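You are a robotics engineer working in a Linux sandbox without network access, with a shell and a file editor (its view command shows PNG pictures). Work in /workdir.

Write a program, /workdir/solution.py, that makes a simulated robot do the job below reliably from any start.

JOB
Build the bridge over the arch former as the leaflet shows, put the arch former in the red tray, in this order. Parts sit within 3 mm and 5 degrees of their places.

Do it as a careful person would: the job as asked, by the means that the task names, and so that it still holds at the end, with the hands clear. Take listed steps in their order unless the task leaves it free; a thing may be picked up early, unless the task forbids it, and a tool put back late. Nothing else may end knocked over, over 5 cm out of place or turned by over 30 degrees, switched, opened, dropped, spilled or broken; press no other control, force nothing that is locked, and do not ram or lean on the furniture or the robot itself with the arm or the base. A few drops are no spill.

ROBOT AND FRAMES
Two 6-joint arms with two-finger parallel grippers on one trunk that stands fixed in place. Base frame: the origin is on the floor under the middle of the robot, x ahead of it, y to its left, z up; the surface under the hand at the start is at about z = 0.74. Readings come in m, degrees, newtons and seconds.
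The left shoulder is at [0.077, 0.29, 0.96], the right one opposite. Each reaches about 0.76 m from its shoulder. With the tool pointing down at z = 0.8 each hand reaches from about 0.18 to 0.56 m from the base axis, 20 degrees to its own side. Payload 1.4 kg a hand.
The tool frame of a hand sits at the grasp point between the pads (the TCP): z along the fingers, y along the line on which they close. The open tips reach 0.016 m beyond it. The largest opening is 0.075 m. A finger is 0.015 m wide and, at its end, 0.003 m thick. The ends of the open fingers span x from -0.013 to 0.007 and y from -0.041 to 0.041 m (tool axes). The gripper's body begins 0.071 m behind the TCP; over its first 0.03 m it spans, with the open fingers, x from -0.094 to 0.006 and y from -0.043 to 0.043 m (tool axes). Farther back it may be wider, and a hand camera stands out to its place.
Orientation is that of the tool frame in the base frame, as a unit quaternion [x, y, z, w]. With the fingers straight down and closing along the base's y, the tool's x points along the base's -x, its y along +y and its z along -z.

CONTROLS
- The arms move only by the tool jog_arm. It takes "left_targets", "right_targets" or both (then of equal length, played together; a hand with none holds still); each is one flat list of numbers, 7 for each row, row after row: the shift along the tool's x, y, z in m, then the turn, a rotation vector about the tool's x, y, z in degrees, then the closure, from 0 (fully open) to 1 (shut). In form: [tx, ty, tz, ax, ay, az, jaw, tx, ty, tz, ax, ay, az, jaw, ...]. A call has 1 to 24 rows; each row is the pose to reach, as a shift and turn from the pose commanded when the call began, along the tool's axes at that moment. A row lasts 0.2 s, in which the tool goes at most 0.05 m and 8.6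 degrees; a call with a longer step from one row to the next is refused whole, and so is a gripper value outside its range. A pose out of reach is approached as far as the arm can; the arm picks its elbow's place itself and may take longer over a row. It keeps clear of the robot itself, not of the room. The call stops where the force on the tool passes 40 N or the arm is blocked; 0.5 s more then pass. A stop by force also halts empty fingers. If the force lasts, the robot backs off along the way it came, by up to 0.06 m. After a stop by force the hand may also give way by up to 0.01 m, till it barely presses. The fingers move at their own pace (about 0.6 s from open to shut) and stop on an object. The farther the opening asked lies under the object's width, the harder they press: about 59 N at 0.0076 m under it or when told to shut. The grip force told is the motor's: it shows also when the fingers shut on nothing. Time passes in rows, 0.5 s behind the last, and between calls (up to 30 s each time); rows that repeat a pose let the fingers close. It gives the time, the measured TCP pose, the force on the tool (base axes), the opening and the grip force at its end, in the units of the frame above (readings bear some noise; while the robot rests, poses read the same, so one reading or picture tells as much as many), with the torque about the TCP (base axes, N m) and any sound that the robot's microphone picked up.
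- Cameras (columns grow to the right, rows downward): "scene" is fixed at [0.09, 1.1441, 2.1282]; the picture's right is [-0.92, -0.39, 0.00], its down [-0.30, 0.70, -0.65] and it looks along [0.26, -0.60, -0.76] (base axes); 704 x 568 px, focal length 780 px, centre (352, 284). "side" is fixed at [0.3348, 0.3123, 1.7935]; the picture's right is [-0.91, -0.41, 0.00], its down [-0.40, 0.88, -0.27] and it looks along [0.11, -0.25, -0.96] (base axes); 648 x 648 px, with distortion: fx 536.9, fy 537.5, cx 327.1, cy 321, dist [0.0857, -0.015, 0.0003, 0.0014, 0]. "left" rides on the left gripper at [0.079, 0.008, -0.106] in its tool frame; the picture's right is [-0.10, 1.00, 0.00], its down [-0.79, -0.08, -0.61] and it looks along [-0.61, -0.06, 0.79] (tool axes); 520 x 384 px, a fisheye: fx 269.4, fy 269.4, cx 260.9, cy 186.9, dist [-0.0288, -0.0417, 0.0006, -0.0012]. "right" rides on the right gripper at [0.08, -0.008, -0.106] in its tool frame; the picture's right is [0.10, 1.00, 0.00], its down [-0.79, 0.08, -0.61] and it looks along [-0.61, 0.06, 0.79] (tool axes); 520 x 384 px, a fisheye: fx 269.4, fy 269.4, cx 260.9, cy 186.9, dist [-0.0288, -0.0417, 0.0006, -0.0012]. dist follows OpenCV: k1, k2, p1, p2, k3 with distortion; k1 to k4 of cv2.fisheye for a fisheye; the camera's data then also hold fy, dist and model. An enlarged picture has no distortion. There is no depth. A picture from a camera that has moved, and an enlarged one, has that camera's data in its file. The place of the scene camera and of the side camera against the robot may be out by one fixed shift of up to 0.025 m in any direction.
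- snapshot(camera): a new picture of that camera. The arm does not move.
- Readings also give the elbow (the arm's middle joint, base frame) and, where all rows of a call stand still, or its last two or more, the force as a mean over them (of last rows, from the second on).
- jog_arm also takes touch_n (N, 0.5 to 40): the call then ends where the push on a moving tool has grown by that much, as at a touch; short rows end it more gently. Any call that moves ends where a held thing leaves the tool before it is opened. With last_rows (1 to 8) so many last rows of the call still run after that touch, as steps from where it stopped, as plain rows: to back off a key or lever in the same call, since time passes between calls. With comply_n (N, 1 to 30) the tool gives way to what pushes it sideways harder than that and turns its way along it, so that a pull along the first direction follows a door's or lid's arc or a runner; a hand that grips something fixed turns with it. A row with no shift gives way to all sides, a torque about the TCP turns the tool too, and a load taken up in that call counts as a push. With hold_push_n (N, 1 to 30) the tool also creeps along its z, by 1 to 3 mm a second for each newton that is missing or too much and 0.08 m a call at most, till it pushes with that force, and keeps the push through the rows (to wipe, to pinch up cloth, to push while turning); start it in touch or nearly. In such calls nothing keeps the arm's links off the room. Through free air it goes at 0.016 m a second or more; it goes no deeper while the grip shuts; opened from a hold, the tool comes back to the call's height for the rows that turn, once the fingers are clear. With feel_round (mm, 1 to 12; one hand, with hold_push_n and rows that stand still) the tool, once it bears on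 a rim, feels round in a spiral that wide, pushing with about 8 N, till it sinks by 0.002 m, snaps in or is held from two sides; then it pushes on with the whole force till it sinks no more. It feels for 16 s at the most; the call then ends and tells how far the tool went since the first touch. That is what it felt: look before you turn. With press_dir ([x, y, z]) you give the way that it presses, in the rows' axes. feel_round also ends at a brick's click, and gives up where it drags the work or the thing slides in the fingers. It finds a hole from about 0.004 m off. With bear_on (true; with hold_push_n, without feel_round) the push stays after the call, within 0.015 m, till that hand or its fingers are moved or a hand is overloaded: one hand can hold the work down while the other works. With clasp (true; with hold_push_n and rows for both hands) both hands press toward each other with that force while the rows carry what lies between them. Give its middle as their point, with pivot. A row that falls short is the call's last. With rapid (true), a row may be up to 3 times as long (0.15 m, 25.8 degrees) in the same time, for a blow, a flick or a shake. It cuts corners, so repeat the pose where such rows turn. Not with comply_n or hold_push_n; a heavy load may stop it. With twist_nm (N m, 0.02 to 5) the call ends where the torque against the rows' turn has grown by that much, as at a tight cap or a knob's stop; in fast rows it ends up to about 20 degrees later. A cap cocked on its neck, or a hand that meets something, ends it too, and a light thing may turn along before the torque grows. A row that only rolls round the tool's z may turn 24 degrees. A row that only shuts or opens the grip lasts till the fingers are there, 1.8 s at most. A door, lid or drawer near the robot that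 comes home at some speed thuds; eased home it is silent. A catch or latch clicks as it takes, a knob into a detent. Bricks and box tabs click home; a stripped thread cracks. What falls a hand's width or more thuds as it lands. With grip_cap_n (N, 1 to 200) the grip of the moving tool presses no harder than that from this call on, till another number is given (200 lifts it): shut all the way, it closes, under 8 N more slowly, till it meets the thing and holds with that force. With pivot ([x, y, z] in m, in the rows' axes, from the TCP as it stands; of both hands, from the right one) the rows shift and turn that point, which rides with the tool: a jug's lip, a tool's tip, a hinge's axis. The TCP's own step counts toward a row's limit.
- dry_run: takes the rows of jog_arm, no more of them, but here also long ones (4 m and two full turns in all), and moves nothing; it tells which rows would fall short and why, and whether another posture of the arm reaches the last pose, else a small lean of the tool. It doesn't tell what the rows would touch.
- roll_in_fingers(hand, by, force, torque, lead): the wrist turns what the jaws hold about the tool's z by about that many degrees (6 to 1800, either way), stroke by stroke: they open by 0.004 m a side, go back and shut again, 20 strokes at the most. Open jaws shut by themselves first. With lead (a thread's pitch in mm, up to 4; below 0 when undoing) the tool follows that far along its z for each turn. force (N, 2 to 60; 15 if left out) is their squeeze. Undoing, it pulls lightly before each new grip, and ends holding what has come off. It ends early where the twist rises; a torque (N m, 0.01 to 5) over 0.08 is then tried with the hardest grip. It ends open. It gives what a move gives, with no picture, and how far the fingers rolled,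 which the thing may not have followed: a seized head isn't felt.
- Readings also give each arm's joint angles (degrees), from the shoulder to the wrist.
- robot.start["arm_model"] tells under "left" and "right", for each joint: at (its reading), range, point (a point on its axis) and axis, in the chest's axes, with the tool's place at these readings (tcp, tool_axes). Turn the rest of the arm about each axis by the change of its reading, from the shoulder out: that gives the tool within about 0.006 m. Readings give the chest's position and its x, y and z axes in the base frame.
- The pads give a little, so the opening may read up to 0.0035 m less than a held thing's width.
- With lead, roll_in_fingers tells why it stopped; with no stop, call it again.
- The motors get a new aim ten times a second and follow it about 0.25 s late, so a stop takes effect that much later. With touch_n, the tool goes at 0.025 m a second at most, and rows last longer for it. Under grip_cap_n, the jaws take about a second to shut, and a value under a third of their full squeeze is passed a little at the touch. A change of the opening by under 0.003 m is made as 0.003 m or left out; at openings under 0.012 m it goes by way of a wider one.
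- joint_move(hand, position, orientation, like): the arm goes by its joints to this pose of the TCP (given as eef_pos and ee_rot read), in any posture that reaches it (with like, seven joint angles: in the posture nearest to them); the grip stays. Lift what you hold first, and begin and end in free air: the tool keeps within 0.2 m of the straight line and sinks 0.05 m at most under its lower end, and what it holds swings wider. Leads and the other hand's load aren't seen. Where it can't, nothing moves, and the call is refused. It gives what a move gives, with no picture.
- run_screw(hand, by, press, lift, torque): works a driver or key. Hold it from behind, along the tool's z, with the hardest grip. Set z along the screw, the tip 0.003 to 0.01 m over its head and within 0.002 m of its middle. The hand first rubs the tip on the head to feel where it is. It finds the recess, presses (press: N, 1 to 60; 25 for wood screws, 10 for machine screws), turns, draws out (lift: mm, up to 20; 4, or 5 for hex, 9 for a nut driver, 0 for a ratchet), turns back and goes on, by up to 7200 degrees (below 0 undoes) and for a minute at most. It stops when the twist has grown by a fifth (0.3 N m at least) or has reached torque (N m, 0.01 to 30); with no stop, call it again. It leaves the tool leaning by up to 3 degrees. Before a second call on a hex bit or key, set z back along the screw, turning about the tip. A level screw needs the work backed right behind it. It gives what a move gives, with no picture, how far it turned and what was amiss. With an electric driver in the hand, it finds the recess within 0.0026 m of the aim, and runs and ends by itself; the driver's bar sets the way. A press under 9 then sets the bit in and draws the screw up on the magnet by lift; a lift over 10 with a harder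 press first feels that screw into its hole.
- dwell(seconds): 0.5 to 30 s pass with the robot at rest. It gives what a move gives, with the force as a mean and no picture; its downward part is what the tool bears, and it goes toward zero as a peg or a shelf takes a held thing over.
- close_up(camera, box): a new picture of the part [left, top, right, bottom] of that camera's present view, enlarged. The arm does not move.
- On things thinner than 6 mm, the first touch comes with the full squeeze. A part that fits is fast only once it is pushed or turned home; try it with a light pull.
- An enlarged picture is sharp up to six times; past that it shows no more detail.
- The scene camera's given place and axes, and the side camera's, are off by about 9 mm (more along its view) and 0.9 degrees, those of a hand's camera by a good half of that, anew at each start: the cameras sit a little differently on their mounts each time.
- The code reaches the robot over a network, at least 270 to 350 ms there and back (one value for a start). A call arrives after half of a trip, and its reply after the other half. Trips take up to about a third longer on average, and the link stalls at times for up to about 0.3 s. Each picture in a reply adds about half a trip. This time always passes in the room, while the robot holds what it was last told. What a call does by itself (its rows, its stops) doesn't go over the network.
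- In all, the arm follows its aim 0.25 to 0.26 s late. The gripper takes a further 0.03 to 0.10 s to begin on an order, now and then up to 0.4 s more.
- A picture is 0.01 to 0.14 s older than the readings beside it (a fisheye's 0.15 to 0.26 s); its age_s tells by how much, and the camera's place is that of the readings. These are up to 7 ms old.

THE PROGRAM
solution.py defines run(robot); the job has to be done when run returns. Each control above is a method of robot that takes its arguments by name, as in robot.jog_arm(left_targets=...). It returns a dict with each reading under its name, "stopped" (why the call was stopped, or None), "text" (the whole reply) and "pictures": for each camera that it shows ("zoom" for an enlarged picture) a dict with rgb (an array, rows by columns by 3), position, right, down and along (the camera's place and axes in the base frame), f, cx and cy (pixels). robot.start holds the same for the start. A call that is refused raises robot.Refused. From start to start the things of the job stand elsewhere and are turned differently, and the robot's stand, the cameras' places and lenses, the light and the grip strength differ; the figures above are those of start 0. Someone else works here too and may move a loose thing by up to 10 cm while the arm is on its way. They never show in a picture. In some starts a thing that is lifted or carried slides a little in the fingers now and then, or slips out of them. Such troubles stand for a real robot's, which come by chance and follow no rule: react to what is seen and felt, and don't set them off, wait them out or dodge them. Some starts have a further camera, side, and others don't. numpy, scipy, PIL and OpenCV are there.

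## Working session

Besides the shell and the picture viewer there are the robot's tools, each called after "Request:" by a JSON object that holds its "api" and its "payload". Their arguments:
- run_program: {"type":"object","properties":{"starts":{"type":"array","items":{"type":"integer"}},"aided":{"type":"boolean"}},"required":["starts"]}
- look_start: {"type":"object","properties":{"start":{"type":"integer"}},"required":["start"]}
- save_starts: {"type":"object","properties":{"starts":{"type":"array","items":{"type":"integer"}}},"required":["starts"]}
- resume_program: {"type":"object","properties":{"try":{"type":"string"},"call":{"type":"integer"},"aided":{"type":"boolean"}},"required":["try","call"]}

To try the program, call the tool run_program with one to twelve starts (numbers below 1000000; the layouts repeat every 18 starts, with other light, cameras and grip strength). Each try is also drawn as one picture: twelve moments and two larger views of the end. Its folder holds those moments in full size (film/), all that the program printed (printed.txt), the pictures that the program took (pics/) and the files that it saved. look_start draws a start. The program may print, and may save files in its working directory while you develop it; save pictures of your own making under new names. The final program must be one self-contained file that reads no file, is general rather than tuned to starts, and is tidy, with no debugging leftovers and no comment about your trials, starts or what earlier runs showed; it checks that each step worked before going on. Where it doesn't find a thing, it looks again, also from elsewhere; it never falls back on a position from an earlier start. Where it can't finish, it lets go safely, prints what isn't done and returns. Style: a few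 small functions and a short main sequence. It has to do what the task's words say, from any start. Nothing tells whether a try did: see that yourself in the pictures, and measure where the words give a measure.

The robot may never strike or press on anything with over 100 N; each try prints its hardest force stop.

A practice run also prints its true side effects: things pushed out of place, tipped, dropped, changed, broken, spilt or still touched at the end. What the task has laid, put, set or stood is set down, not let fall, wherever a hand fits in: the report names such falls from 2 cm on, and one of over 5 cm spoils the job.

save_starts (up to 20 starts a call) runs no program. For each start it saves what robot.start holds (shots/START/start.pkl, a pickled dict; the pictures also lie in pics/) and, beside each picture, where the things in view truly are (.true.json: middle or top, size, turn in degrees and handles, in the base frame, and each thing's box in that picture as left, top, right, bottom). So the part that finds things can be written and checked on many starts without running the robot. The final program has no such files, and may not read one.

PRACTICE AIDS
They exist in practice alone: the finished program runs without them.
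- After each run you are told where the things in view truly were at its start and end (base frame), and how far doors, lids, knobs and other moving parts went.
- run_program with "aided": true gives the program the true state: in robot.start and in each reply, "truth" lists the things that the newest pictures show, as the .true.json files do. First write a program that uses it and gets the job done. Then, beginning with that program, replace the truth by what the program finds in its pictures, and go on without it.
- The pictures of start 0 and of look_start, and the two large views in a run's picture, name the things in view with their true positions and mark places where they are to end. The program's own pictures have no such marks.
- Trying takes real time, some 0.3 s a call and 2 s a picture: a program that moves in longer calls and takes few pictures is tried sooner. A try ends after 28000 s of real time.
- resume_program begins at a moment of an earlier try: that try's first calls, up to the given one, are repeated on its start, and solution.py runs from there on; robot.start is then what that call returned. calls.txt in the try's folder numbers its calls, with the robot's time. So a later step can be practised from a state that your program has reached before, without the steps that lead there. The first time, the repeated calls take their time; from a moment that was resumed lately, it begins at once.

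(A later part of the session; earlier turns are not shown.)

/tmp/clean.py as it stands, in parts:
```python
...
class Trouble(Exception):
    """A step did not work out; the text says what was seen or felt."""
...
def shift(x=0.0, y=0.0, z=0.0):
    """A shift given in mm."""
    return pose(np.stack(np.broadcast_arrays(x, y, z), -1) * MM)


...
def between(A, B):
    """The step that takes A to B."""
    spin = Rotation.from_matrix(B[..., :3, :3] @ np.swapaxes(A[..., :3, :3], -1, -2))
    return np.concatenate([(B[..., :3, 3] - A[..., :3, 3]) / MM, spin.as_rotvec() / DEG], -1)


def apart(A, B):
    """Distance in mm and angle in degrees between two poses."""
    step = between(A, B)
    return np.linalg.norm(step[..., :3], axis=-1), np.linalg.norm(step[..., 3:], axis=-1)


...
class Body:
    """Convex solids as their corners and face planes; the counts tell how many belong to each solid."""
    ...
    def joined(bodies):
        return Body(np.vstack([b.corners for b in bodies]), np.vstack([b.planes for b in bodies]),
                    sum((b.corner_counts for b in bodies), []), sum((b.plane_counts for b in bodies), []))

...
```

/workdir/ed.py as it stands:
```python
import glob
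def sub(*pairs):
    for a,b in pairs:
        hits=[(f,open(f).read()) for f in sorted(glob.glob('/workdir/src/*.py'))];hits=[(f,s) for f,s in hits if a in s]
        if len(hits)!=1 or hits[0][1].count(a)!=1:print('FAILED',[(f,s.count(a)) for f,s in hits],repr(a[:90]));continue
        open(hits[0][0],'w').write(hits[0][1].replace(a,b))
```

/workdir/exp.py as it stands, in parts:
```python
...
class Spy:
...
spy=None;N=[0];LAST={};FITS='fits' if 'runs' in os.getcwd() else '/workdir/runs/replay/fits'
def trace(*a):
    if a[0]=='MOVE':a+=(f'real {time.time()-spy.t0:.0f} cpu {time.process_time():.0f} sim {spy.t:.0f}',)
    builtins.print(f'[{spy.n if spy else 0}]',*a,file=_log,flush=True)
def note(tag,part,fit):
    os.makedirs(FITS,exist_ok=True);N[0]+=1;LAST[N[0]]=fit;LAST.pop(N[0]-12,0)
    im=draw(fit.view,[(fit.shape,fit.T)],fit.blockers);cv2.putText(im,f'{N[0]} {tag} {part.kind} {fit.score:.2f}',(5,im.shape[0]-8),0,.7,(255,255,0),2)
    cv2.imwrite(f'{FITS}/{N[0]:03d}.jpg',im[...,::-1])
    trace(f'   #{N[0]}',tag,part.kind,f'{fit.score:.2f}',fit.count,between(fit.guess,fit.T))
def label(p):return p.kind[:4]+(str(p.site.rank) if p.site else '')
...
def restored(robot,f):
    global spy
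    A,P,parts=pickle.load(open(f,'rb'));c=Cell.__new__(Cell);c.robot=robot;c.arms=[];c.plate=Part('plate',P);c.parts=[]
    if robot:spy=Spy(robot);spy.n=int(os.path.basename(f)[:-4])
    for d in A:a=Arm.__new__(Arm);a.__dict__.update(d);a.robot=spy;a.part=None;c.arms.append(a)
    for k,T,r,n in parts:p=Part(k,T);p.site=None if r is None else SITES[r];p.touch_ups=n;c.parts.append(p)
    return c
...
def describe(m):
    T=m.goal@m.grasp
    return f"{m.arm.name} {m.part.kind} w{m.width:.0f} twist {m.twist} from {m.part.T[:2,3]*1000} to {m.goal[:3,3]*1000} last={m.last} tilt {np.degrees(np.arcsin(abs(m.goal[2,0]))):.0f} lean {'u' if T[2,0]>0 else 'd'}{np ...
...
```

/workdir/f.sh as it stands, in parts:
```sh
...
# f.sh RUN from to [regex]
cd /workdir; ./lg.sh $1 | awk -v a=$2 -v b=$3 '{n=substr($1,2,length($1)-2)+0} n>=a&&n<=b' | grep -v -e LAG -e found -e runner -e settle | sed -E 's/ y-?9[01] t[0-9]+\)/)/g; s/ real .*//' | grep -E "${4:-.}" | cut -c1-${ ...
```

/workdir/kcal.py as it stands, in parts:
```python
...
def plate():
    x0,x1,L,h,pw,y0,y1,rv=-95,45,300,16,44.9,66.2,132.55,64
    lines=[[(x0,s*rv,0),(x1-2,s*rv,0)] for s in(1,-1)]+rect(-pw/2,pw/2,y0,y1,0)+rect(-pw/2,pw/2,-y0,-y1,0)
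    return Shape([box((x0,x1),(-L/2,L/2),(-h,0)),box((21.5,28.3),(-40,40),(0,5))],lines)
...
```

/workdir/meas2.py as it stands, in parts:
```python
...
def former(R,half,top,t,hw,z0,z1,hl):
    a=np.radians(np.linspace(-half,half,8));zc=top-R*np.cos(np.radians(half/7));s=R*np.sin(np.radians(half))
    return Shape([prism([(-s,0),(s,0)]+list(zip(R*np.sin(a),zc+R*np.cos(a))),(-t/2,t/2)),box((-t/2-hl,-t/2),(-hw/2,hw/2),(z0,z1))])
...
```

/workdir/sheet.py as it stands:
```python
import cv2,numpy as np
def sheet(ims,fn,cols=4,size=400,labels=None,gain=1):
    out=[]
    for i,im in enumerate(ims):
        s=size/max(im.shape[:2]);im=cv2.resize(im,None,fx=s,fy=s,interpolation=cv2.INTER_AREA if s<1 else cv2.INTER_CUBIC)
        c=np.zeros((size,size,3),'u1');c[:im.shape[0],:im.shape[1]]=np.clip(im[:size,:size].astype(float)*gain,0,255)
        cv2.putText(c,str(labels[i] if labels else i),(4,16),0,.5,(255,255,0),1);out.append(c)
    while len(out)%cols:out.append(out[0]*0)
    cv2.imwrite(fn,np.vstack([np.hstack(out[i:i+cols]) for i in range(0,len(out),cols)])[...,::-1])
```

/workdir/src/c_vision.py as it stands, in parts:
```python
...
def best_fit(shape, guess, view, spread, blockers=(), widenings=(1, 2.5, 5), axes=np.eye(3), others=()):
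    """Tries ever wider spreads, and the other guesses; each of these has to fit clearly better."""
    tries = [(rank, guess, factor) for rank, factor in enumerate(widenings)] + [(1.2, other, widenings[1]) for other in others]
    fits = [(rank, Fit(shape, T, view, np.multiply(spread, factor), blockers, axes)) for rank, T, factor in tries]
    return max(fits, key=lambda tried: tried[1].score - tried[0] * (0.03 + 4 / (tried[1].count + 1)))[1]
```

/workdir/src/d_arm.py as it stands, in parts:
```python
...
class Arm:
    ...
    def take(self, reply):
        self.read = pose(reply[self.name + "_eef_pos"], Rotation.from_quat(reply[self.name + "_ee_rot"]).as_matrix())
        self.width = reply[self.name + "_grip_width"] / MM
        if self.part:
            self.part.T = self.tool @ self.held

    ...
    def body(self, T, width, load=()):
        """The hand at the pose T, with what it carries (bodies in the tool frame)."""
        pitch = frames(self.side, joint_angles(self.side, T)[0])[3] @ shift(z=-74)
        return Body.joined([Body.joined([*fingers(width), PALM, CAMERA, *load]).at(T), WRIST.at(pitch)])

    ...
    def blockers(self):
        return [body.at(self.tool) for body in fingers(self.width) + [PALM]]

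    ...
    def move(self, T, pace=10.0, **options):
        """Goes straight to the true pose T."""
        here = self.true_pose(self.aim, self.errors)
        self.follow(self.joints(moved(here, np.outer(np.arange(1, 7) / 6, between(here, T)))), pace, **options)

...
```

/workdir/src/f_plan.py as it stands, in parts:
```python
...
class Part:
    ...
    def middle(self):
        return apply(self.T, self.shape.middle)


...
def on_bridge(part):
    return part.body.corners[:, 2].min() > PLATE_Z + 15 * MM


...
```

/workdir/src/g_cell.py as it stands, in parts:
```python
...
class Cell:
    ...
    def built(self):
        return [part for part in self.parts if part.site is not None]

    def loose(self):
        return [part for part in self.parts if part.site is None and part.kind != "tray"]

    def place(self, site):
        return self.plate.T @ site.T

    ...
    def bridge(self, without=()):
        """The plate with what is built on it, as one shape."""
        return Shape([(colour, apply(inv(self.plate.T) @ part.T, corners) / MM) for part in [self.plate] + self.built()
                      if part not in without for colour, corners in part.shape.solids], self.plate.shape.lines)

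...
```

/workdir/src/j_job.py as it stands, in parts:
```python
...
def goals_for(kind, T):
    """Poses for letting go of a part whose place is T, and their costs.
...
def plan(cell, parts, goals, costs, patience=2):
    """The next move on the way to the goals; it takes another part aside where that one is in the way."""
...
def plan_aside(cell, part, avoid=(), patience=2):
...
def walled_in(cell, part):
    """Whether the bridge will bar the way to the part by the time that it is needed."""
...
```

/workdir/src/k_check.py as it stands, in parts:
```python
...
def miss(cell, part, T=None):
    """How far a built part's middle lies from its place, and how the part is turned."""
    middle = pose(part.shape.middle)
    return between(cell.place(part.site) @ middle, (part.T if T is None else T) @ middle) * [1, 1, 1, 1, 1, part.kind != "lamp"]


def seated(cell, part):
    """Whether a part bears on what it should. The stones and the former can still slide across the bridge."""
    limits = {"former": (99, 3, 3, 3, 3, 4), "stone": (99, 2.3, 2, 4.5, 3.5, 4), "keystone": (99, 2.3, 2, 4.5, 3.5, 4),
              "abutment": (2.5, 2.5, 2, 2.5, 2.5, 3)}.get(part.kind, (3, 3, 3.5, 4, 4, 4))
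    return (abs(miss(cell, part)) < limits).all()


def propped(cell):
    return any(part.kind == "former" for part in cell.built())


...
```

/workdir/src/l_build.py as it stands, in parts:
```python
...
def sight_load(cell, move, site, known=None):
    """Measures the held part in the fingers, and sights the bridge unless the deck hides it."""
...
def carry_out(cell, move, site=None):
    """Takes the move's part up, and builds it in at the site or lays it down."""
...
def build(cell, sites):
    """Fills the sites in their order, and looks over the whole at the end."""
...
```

```bash
cd /workdir && grep TRUTH runs/040_start275/log.txt | tail -1 | grep -oE 'k9\([^)]*\)'; cat > /tmp/e.py <<'EOF'
from ed import sub
sub(
('''        if fit.score < 0.7 and part.body.gap(Body.joined(others)) < 8:
''','''        if fit.score < 0.7 and part.kind != "deck" and part.body.gap(Body.joined(others)) < 8:
'''),
('''def sight_bridge(cell, arm, view, without=()):
    """The step from where the bridge is mapped to where this arm sees it from here."""
    others = [part.body for part in cell.parts if part.site is None or part in without]
    fit = best_fit(cell.bridge(without), cell.plate.T, view, (2, 0.5), arm.blockers() + others)
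    note("bridge", cell.plate, fit)
    if fit.score < (0.35 if apart(fit.T, cell.plate.T)[0] < 7 else 0.5):
        raise Trouble("the bridge does not show where it stood")
    if fit.count > 150 and fit.score > 0.5:
''','''def fit_bridge(cell, arm, view, without):
    others = [part.body for part in cell.parts if part.site is None or part in without]
    return best_fit(cell.bridge(without), cell.plate.T, view, (2, 0.5), arm.blockers() + others)


def sight_bridge(cell, arm, view, without=(), learn=True):
    """The step from where the bridge is mapped to where this arm sees it from here.

    Where the whole fits badly its stones may have shifted, and the rest has to do.
    """
    fit = fit_bridge(cell, arm, view, without)
    if fit.score < 0.5:
        rest = fit_bridge(cell, arm, view, [*without, *(part for part in cell.built() if "stone" in part.kind)])
        fit = rest if rest.count > 150 and rest.score > fit.score + 0.03 else fit
    note("bridge", cell.plate, fit)
    if fit.score < (0.35 if apart(fit.T, cell.plate.T)[0] < 7 else 0.5):
        raise Trouble("the bridge does not show where it stood")
    if learn and fit.count > 150 and fit.score > 0.5:
'''),
('''        seen = sight_bridge(cell, arm, view, without=[former])
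        check_hold''','''        seen = sight_bridge(cell, arm, view, without=[former], learn=False)
        check_hold'''),
('''if "stone" in part.kind else []
        fit_in''','''if "stone" in part.kind and not above else []
        fit_in'''),
('''def insert(cell, move, site, goal, seen):''','''def hover(cell, move, site, T, seen):
    """Brings the held part through free air to T, and sights it anew there."""
    tool = seen @ T @ inv(move.arm.held)
    move.arm.move(tool, pace=6)
    if apart(move.arm.tool, tool)[0] > 7:
        raise Trouble(f"the {site.kind} met something on its way in")
    return sight_load(cell, move, site, seen)


def insert(cell, move, site, goal, seen):'''),
('''    for count, (x, y, yaw) in enumerate(SEARCH):
        arm.move(seen @ way[0] @ inv(arm.held), pace=6)
        seen = sight_load(cell, move, site, seen)
''','''    if part.kind == "keystone":  # it has to be right over the gap before it comes down between the stones
        seen = hover(cell, move, site, shift(z=24) @ way[0], seen)
        trace("high miss", between(seen @ shift(z=24) @ way[0], part.T))
    for count, (x, y, yaw) in enumerate(SEARCH):
        seen = hover(cell, move, site, way[0], seen)
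'''),
('''    """Does the next move towards having a part at the site."""''','''    """Does the next move towards having a part at the site; what lies loose there or on the bridge goes first, from the top."""'''),
('''    there = sorted((part for part in cell.loose() if part.body.gap(place) < 0), key=lambda part: -part.middle[2])
    aside = [part for part in there[:1] if part.kind != kind] or [part for part in cell.loose() if walled_in(cell, part)]
    if aside:
        return carry_out(cell, plan_aside(cell, aside[0]))
    parts = there[:1] or [part for part in cell.loose() if part.kind == kind]
''','''    there = [part for part in cell.loose() if on_bridge(part) or part.body.gap(place) < 0]
    if len(there) > 1 or there and there[0].kind != kind:
        return carry_out(cell, plan_aside(cell, max(there, key=lambda part: part.middle[2])))
    if walled := [part for part in cell.loose() if walled_in(cell, part)]:
        return carry_out(cell, plan_aside(cell, walled[0]))
    parts = there or [part for part in cell.loose() if part.kind == kind]
'''),
)
EOF
PYTHONPATH=.:$PYTHONPATH python3 /tmp/e.py; ls runs/040_start262/snaps | sort -n | tail -3 | tr '\n' ' '; ls runs/040_start267/snaps | sort -n | tail -3 | tr '\n' ' '; grep -n 'def restored' -A16 exp.py; grep -n 'def keep' -A6 exp.py; sed -n '354,366p' runs/040_start267/calls.txt | tr '\n' ';'
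```

```text
k9(0,0.0,0.2 y90 t2)
748.pkl 768.pkl 806.pkl 286.pkl 313.pkl 333.pkl 57:def restored(robot,f):
58-    global spy
59-    A,P,parts=pickle.load(open(f,'rb'));c=Cell.__new__(Cell);c.robot=robot;c.arms=[];c.plate=Part('plate',P);c.parts=[]
60-    if robot:spy=Spy(robot);spy.n=int(os.path.basename(f)[:-4])
61-    for d in A:a=Arm.__new__(Arm);a.__dict__.update(d);a.robot=spy;a.part=None;c.arms.append(a)
62-    for k,T,r,n in parts:p=Part(k,T);p.site=None if r is None else SITES[r];p.touch_ups=n;c.parts.append(p)
63-    return c
64-BBOX={'former':(-32.3,0,30.3),'abutment':(0,0,23.8),'stone':(0,0,13.2),'keystone':(0,0,13.2),'pier':(0,0,32.2),'deck':(0,0,9.3),'lamp':(0,0,30.5)}
65-def truth(cell,things=None):
66-    things=things or spy.truth
67-    if not things:return
68-    P=shift(PL[START%18][0]-5,PL[START%18][1],756);o=[]
69-    for t in things:
70-        if 'centre' not in t or KIND.get(t['name'],'tray')=='tray':continue
71-        k=KIND[t['name']];d,s=min(((np.array(t['centre'])*1000-apply(P@s.T,np.array(BBOX[k])*MM)*1000,s) for s in SITES if s.kind==k),key=lambda e:np.linalg.norm(e[0]))
72-        if np.linalg.norm(d)<30:o.append((s.rank,f"{k[0]}{s.rank}({d[0]:.0f},{d[1]:.1f},{d[2]:.1f} y{t['yaw']:.0f} t{t['tilt']:.0f})"))
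73-    trace('TRUTH',*[x for _,x in sorted(o)])
32:    def keep(s,n,k,r):
33-        if s.rec:pickle.dump((n,k,{**r,'pictures':{c:{a:b for a,b in p.items() if a!='rgb'} for c,p in r.get('pictures',{}).items()}}),s.rec);s.rec.flush()
34-    def __getattr__(s,n):
35-        def f(**k):
36-            s.last=getattr(s.r,n)(**k);s.n+=1;s.keep(n,k,s.last);s.t=s.last.get('time_s',s.t)
37-            if s.last.get('pictures') and s.last.get('truth'):s.truth=s.last['truth']['things'] if isinstance(s.last['truth'],dict) else s.last['truth']
38-            if s.n>LIMIT:raise Done('too many calls')
--
52:def keep(cell):
53-    if 'runs' not in os.getcwd():return
54-    os.makedirs('snaps',exist_ok=True);P=cell.parts
55-    A=[{**{k:v for k,v in a.__dict__.items() if k not in('robot','part','lens')},'lens':{k:v for k,v in a.lens.items() if k!='rgb'}} for a in cell.arms]
56-    pickle.dump((A,cell.plate.T,[(p.kind,p.T,p.site and p.site.rank,p.touch_ups) for p in P]),open(f'snaps/{spy.n}.pkl','wb'))
57-def restored(robot,f):
58-    global spy
354 790.8 s jog_arm;355 794.1 s jog_arm;356 794.4 s close_up;357 798.1 s jog_arm;358 803.3 s jog_arm;359 806.8 s jog_arm;360 808.9 s jog_arm;361 812.5 s jog_arm;362 813.8 s jog_arm;363 816.9 s jog_arm;364 818.0 s jog_arm;365 821.2 s jog_arm;366 821.6 s close_up;
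```

```bash
cd /workdir && python3 - <<'EOF'
import json
json.dump({"267":{"snap":"040_start267/snaps/333.pkl","step":1,"code":"for a in cell.arms:\n a.take(spy.start);a.aim=a.read;a.opening=OPEN"}},open('resume.json','w'))
EOF
cat resume.json
```

```text
{"267": {"snap": "040_start267/snaps/333.pkl", "step": 1, "code": "for a in cell.arms:\n a.take(spy.start);a.aim=a.read;a.opening=OPEN"}}
```

Request:
{"api": "resume_program", "payload": {"try": "040_start267", "call": 364, "aided": true}}

```text
start 267: the program ran to its end; ended at 1825 s after 522 calls; force stops 0; side effects: none; picture: runs/041_start267/film.png
truly, at the start (base frame, m): abutment block middle [0.392, -0.176, 0.764], turned 125.0 degrees; abutment block middle [0.403, -0.367, 0.764], turned -129.0 degrees; arch stone middle [0.428, 0.367, 0.753], turned 20.0 degrees; arch stone middle [0.454, 0.159, 0.753], turned -74.0 degrees; arch stone middle [0.54, 0.509, 0.753], turned -61.0 degrees; arch stone middle [0.691, 0.355, 0.753], turned 139.0 degrees; arch stone middle [0.511, 0.304, 0.753], turned 18.0 degrees; arch stone middle [0.459, 0.476, 0.753], turned -126.0 degrees; keystone middle [0.363, 0.261, 0.753], turned -123.0 degrees; bridge pier middle [0.337, -0.281, 0.772], turned 61.0 degrees; bridge pier middle [0.466, -0.179, 0.772], turned -1.0 degrees; road deck middle [0.351, 0.05, 0.749], turned 102.0 degrees; model lamp post middle [0.321, -0.341, 0.77], turned -32.0 degrees; arch former middle [0.538, -0.021, 0.786], turned 129.0 degrees; red tray top [0.59, -0.285, 0.744], turned -90.0 degrees; red tray middle [0.59, -0.285, 0.752], turned -90.0 degrees
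truly, at the end (base frame, m): abutment block middle [0.58, 0.15, 0.774], turned 90.0 degrees; abutment block middle [0.58, -0.05, 0.774], turned -90.0 degrees; arch stone middle [0.571, 0.017, 0.769], turned -76.0 degrees; arch stone middle [0.509, 0.08, 0.824], turned -98.0 degrees; arch stone middle [0.411, 0.139, 0.762], turned 10.0 degrees; arch stone middle [0.508, -0.049, 0.778], turned 80.0 degrees; arch stone middle [0.577, 0.092, 0.769], turned 69.0 degrees; arch stone middle [0.52, -0.091, 0.769], turned 4.0 degrees; keystone middle [0.511, 0.05, 0.83], turned 91.0 degrees; bridge pier middle [0.58, -0.068, 0.822], turned 90.0 degrees; bridge pier middle [0.58, 0.168, 0.822], turned 90.0 degrees; road deck middle [0.579, 0.051, 0.854], turned 90.0 degrees; model lamp post middle [0.579, 0.05, 0.884], turned -51.0 degrees; arch former middle [0.479, 0.05, 0.786], turned -90.0 degrees; red tray top [0.59, -0.285, 0.744], turned -90.0 degrees
Setback: the keystone is not where it was seen.
Setback: the bridge does not show where it stood.
Setback: the bridge does not show where it stood.
Setback: the bridge does not show where it stood.
Setback: the bridge does not show where it stood.
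Setback: the bridge does not show where it stood.
Setback: the bridge does not show where it stood.
Setback: the bridge does not show where it stood.
Setback: the bridge does not show where it stood.
Not done: checking the bridge, putting the former in the tray. The trouble: the bridge does not show where it stood.
```

```bash
cd /workdir; grep -E 'MOVE|TROUBLE|STEP|PUSH|REPICK|LOST|FUSED|high' runs/041_start267/log.txt | sed -E 's/ real.*//; s/ +/ /g' | cut -c1-110 | head -64; grep TRUTH runs/041_start267/log.txt | sed -E 's/ [afpdl][0-9]+\([^)]*\)//g; s/ y-?9[01]//g' | awk '{k=$0; sub(/^[^ ]+/,"",k)} k!=p{print} {p=k}' | awk 'NR%4==1' | head -12 | cut -c1-200
```

```text
[333] STEP 1
[333] MOVE left keystone w44 twist 0 from [357.22 260.57] to [574.74 49.66 820.42] last=True tilt 10 lean d26
[336] TROUBLE the keystone is not where it was seen
[350] FUSED ston8 [-4.39 1.38 -0.25 -0.15 -1.29 -0.79] 3
[356] FUSED ston6 [-5.56 1.73 -0.64 -0.39 -0.53 -0.54] 3
[362] FUSED ston4 [-2.67 5.9 2.98 0.49 0.6 -2.57] 3
[372] FUSED ston3 [ 5.09 -9.86 4.18 1.45 1.92 6.33] 3
[379] FUSED ston5 [ 9.88 -10.02 5.36 0.2 4.37 6.36] 3
[387] FUSED ston7 [10.14 -5.82 -2.15 0.47 -0.79 3.56] 3
[405] REPICK ston7
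[405] PUSH ston6 [-5.56 0. 0. 0. 0. 0. ] [1. 0. 0.] left 70 0 90 1.25
[424] FUSED ston6 [ 0.38 1.74 -0.69 -0.09 -0.38 -0.62] 3
[432] FUSED ston8 [-4.52 1.99 -0.39 -0.23 -1.45 -0.66] 3
[438] FUSED ston4 [-2.61 5.86 3.08 0.15 1.07 -2.13] 3
[438] PUSH ston8 [-4.52 0. 0. 0. 0. 0. ] [1. 0. 0.] left 20 0 -90 3.0
[454] FUSED ston8 [-2. 1.78 0.3 -0.38 -2.07 -0.8 ] 3
[454] PUSH ston8 [-2. 0. 0. 0. 0. 0.] [1. 0. 0.] left 20 0 -90 3.0
[469] FUSED ston6 [ 0.05 1.97 -0.34 -0.5 -0.67 -0.83] 3
[469] MOVE left stone w44 twist 0 from [585.14 21.32] to [575.08 27.04 813.02] last=True tilt 0 lean d54
[495] MOVE left keystone w44 twist 0 from [417.56 127.65] to [574.74 49.66 820.42] last=True tilt 10 lean d26
[507] high miss [-5.68 1.18 -0.3 0.45 0.53 0.34]
[530] FUSED ston4 [-2.67 5.71 3.24 0.27 1.01 -2.04] 3
[541] FUSED ston3 [ 5.84 -9.17 3.95 -0.42 2.64 5.7 ] 3
[549] FUSED ston5 [ 9.5 -0.37 -5.01 0.12 1.37 2.31] 3
[549] STEP 2
[549] MOVE left pier w26 twist 0 from [ 458.96 -184.01] to [575.08 167.06 789.4 ] last=True tilt 0 lean d48
[574] MOVE right pier w26 twist 0 from [ 331.37 -280.42] to [575.08 -67.74 789.4 ] last=True tilt 0 lean d30
[592] MOVE left deck w50 twist 0 from [345.21 47.88] to [575.06 49.66 845.57] last=True tilt 2 lean u36
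[618] MOVE right lamp w14 twist 0 from [ 314.94 -346.53] to [575.08 49.66 853.5 ] last=True tilt 0 lean d48
[658] FUSED ston8 [-1. 2.06 0.32 0.05 -0.44 0.1 ] 3
[665] FUSED ston4 [-2.27 5.33 3.12 0.35 1.49 -2.37] 3
[683] FUSED ston3 [ 5.75 -7.94 3.78 -0.11 2.47 3.4 ] 3
[691] FUSED ston5 [ 8.99 -1.06 -2.6 0.39 -0.61 1.17] 3
[694] STEP 3
[700] MOVE left former w22 twist 0 from [575.93 51.28] to [507.08 49.66 756. ] last=True tilt 0 lean d36 [-71.
[742] STEP 4
[752] TROUBLE the bridge does not show where it stood
[766] TROUBLE the bridge does not show where it stood
[780] TROUBLE the bridge does not show where it stood
[793] TROUBLE the bridge does not show where it stood
[806] TROUBLE the bridge does not show where it stood
[820] TROUBLE the bridge does not show where it stood
[835] TROUBLE the bridge does not show where it stood
[849] TROUBLE the bridge does not show where it stood
[342] TRUTH s3(5,-9.1,4.8 y-88 t54) s4(-3,6.1,2.8 y89 t54) s5(9,-9.2,5.7 y-86 t36) s6(-6,2.2,-0.3 t36) s7(11,-5.3,-2.6 y95 t18) s8(-5,2.3,-0.6 t18)
[495] TRUTH s3(5,-9.1,4.8 y-88 t54) s4(-3,6.1,2.8 y89 t54) s5(9,-2.2,-1.3 y-86 t36) s6(0,1.2,-0.3 t36) s7(0,1.7,0.4 t18) s8(-1,2.3,-0.6 t18)
[642] TRUTH s3(5,-8.1,4.8 y-89 t54) s4(-2,5.1,2.8 y89 t54) s5(8,-1.2,-2.3 y-88 t36) s6(1,1.2,-0.3 t36) s7(1,-0.3,-0.6 t18) s8(-1,1.3,-0.6 t18) k9(0,0.0,0.2 t0)
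[711] TRUTH s3(5,-8.1,4.8 y-89 t54) s4(-3,5.1,2.8 y89 t54) s5(5,-1.2,-2.3 y-88 t36) s6(-3,1.2,-0.3 t36) s7(-4,-1.3,-1.6 t18) s8(-6,1.3,-0.6 t18) k9(-4,0.0,0.2 t0)
[722] TRUTH s3(4,-7.1,3.8 y-88 t54) s4(-3,4.1,2.8 y89 t54) s5(-6,-1.2,-2.3 y-88 t36) s6(-14,1.2,-0.3 y-92 t36) s7(-19,-2.3,-1.6 y92 t18) s8(-21,2.3,-0.6 t18) k9(-20,1.0,0.2 t0)
[732] TRUTH s3(4,-4.1,1.8 y-86 t55) s4(-3,1.1,0.8 y87 t55) s5(-19,-1.2,-2.3 y-85 t36) s6(-27,1.2,-0.3 y-94 t36)
```

```bash
cd /workdir && python3 - <<'EOF'
import re,glob,numpy as np
num=lambda s:np.array(re.findall(r'-?\d+\.?\d*(?:e-?\d+)?',s),float)
H=[]
for d in sorted(glob.glob('runs/03[2357]*')+glob.glob('runs/04*')):
    L=[l for l in open(d+'/log.txt').read().split('\n') if re.search('LAG|hover miss|high miss|goal|end miss',l)]
    for a,b in zip(L,L[1:]):
        if 'LAG' in a and re.search('hover|high',b) and int(b[1:b.index(']')])-int(a[1:a.index(']')])<4:H.append((float(np.linalg.norm(num(a.split('LAG')[1])[:3]).round(1)),d[5:]))
print(sorted(H)[::-1][:6],len(H))
EOF
cat > /tmp/e.py <<'EOF'
from ed import sub
sub(
('''    tool = seen @ T @ inv(move.arm.held)
    move.arm.move(tool, pace=6)
    if apart(move.arm.tool, tool)[0] > 7:
''','''    arm = move.arm
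    arm.move(seen @ T @ inv(arm.held), pace=6)
    if apart(arm.aim, arm.read)[0] > 3.5:
'''),
('''def set_right(cell, part):
    """Tries the gentlest remedy for a part that is out of place; the last is to take it up anew. Tells whether there was one."""
''','''def load_on(cell, part):
    """The built parts that rest on this one, directly or through others."""
    above = [other for other in cell.built() if other.site.rank > part.site.rank and other.body.gap(part.body) < 3]
    return above + [further for other in above for further in load_on(cell, other)]


def give_up_places(cell, parts):
    """Counts built parts as loose again, so that they are set anew, provided that a hand can do that for the first of them."""
    sites = {part: part.site for part in parts}
    for part in parts:
        part.site = None
    try:
        plan(cell, parts[:1], *goals_for(parts[0].kind, cell.place(sites[parts[0]])), patience=4)
    except Trouble:
        for part in parts:
            part.site = sites[part]
    return parts[0].site is None


def set_right(cell, part):
    """Tries the gentlest remedy for a part that is out of place; the last is to take it up anew. Tells whether there was one."""
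'''),
('''    bears = any(other.body.gap(part.body) < 3 for other in cell.built() if other.site.rank > part.site.rank)
    if bears or not propped(cell) or seated(cell, part) and distance < 2.8:
        return False
    trace("REPICK", label(part))
    site, part.site = part.site, None
    try:
        plan(cell, [part], *goals_for(part.kind, cell.place(site)))
    except Trouble:
        part.site = site
    return part.site is None
''','''    parts = [part] + load_on(cell, part)
    if len(parts) > 1 and (distance < 3.5 or any("stone" not in other.kind for other in parts)):
        return False
    if not propped(cell) or seated(cell, part) and distance < 2.8:
        return False
    trace("REPICK", [label(other) for other in parts])
    return give_up_places(cell, parts)
'''),
('''    if former.site is None:
        return
    planner''','''    if former.site is None:
        return
    if any(np.linalg.norm(miss(cell, part)[:3]) > 6 for part in cell.built() if "stone" in part.kind):
        raise Trouble("the arch would not stand without the former")
    planner'''),
)
EOF
PYTHONPATH=.:$PYTHONPATH python3 /tmp/e.py
cat > /tmp/t.py <<'EOF'
import exp
exp.START=267
from exp import *
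exp.spy=Spy.__new__(Spy);exp.spy.__dict__.update(n=0,t=0,rec=None,truth=None,t0=time.time(),last=None)
c=restored(None,'/workdir/runs/041_start267/snaps/405.pkl')
for p in c.parts:p.touch_ups=0
exp.push=lambda *a:False
def co(cell,move,site=None):
    print(describe(move)[:120],round(time.process_time()));move.part.T=move.goal
    if move.last and site is not None:move.part.site,move.part.T=site,cell.place(site)
exp.carry_out=co;exp.inspect=lambda c:None
build(c,ARCH);print([label(p) for p in c.built()])
EOF
export OMP_NUM_THREADS=1 OPENBLAS_NUM_THREADS=1; ls runs/041_start267/snaps | sort -n | head -3; PYTHONPATH=.:$PYTHONPATH timeout 400 python3 /tmp/t.py 2>&1 | sed -E 's/ +/ /g' | tail -30
```

```text
[(12.4, '040_start267'), (4.5, '035_start222'), (4.3, '040_start265'), (4.1, '033_start149'), (4.0, '040_start275'), (3.8, '037_start249')] 106
333.pkl
405.pkl
438.pkl
[0] REPICK ['ston5']
[0] REPICK ['ston3']
[0] REPICK ['ston4', 'ston6', 'ston8']
left stone w44 twist 0 from [569.51 92.68] to [411.08 225.66 740. ] last=False tilt 0 lean d12 19
left stone w44 twist 0 from [570.69 72.28] to [539.08 269.66 740. ] last=False tilt 0 lean u18 19
left stone w44 twist 0 from [571.86 114.85] to [427.08 49.66 740. ] last=False tilt 0 lean d18 23
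Traceback (most recent call last):
 File "/tmp/t.py", line 12, in <module>
 build(c,ARCH);print([label(p) for p in c.built()])
 ~~~~~^^^^^^^^
 File "/workdir/src/l_build.py", line 170, in build
 fill(cell, empty[0])
 ~~~~^^^^^^^^^^^^^^^^
 File "/workdir/src/l_build.py", line 144, in fill
 return carry_out(cell, plan_aside(cell, max(there, key=lambda part: part.middle[2])))
 ~~~~~~~~~~^^^^^^^^^^^^^^^^^^^^^^^^^^^^^^^^^^^^^^^^^^^^^^^^^^^
 File "/workdir/src/j_job.py", line 57, in plan_aside
 move = plan(cell, [part], stages, apart(stages, part.T)[0] / 100, patience)
 File "/workdir/src/j_job.py", line 46, in plan
 return plan_aside(cell, move.in_the_way[0], move.hands + [move.part.shape.body.at(move.goal)], patience - 1)
 File "/workdir/src/j_job.py", line 57, in plan_aside
 move = plan(cell, [part], stages, apart(stages, part.T)[0] / 100, patience)
 File "/workdir/src/j_job.py", line 46, in plan
 return plan_aside(cell, move.in_the_way[0], move.hands + [move.part.shape.body.at(move.goal)], patience - 1)
 File "/workdir/src/j_job.py", line 57, in plan_aside
 move = plan(cell, [part], stages, apart(stages, part.T)[0] / 100, patience)
 File "/workdir/src/j_job.py", line 45, in plan
 raise Trouble(f"the {move.in_the_way[0].kind} is in the way")
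exp.Trouble: the stone is in the way
```

```bash
cd /workdir && ls src && wc -l src/* && cat /tmp/t.py && cat src/j_job.py
```

```text
a_geom.py
b_shapes.py
c_vision.py
d_arm.py
f_plan.py
g_cell.py
h_hands.py
head.txt
i_find.py
j_job.py
k_check.py
l_build.py
m_main.py
  141 src/a_geom.py
   96 src/b_shapes.py
  125 src/c_vision.py
  259 src/d_arm.py
  192 src/f_plan.py
   76 src/g_cell.py
  161 src/h_hands.py
    5 src/head.txt
  212 src/i_find.py
   72 src/j_job.py
  231 src/k_check.py
  261 src/l_build.py
   64 src/m_main.py
 1895 total
import exp
exp.START=267
from exp import *
exp.spy=Spy.__new__(Spy);exp.spy.__dict__.update(n=0,t=0,rec=None,truth=None,t0=time.time(),last=None)
c=restored(None,'/workdir/runs/041_start267/snaps/405.pkl')
for p in c.parts:p.touch_ups=0
exp.push=lambda *a:False
def co(cell,move,site=None):
    print(describe(move)[:120],round(time.process_time()));move.part.T=move.goal
    if move.last and site is not None:move.part.site,move.part.T=site,cell.place(site)
exp.carry_out=co;exp.inspect=lambda c:None
build(c,ARCH);print([label(p) for p in c.built()])


# ---------------------------------------------------------------- the bridge, in the leaflet's order

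Site = collections.namedtuple("Site", "rank kind T")
SITES = [Site(rank, *entry) for rank, entry in enumerate([
    ("former", np.eye(4)),
    *(("abutment", shift(0, 99.5 * s, -6) @ turn(Z, 90 - 90 * s)) for s in (1, -1)),
    *(("stone", shift(z=-12.6) @ turn(X, angle * s) @ shift(z=73.2)) for angle in (54, 36, 18) for s in (1, -1)),
    ("keystone", shift(z=60.6)),
    *(("pier", shift(0, 117.4 * s, 33.4)) for s in (1, -1)),
    ("deck", shift(z=88.8)),
    ("lamp", shift(z=97.5))])]
ARCH = SITES[:-4]
TILTS = {"abutment": range(3, 24, 2), "stone": range(0, 27, 2), "keystone": range(0, 27, 2), "deck": range(0, 23, 2)}


def goals_for(kind, T):
    """Poses for letting go of a part whose place is T, and their costs.

    Far from the robot the hand cannot close along x, so a part goes in near edge first; a stone at the crown can also be
    held by its upper edges and slide the last few mm.
    """
    tilts = np.array(TILTS.get(kind, [0]))
    goals, costs = tipped(T, tilts), tilts * {"abutment": tilts / 6, "deck": 2.0}.get(kind, 1.0)
    if "stone" in kind and T[2, 2] > 0.9:
        drops = np.arange(8, 15, 2)
        goals, costs = np.concatenate([goals, T @ shift(z=drops)]), np.r_[costs, drops]
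    return (goals[:, None] @ symmetries(kind)).reshape(-1, 4, 4), np.repeat(costs, len(symmetries(kind)))


def plan(cell, parts, goals, costs, patience=2):
    """The next move on the way to the goals; it takes another part aside where that one is in the way."""
    planner = Planner(cell.arms, cell.fixed(without=parts[0]), cell.loose())
    for rests, twist in ((1, 0), (1, 30), (4, 42)):
        twists = range(-twist, twist + 1, 6) if parts[0].site is None else [0]
        move = planner.first_move(parts, goals, costs, cell.stages(parts[0], RESTS[parts[0].kind][:rests]), twists)
        if move:
            break
    else:
        raise Trouble(f"no grasp takes the {parts[0].kind} there")
    if not move.in_the_way:
        return move
    if not patience:
        raise Trouble(f"the {move.in_the_way[0].kind} is in the way")
    return plan_aside(cell, move.in_the_way[0], move.hands + [move.part.shape.body.at(move.goal)], patience - 1)


def rests_for(part):
    return RESTS[part.kind][:1 if part.T[2, 2] > 0.9 else None]


def plan_aside(cell, part, avoid=(), patience=2):
    stages = cell.stages(part, rests_for(part), [*avoid, part.body])
    if not len(stages):
        raise Trouble(f"there is no room to lay the {part.kind} aside")
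    move = plan(cell, [part], stages, apart(stages, part.T)[0] / 100, patience)
    move.last = False
    return move


def walled_in(cell, part):
    """Whether the bridge will bar the way to the part by the time that it is needed."""
    if part.kind == "former" or part.middle[0] < cell.plate.middle[0] or part.middle[2] > PLATE_Z + 25 * MM:
        return False
    if abs(part.middle[1] - cell.plate.middle[1]) > 0.3:
        return False
    needed = max(site.rank for site in SITES if site.kind == part.kind)
    bridge = [SHAPES[site.kind].body.at(cell.place(site)) for site in SITES[:needed]]
    stages = cell.stages(part, rests_for(part))
    planner = Planner(cell.arms, Body.joined([cell.fixed()] + bridge), [])
    return not planner.first_move([part], stages, np.zeros(len(stages)), stages[:0])
```

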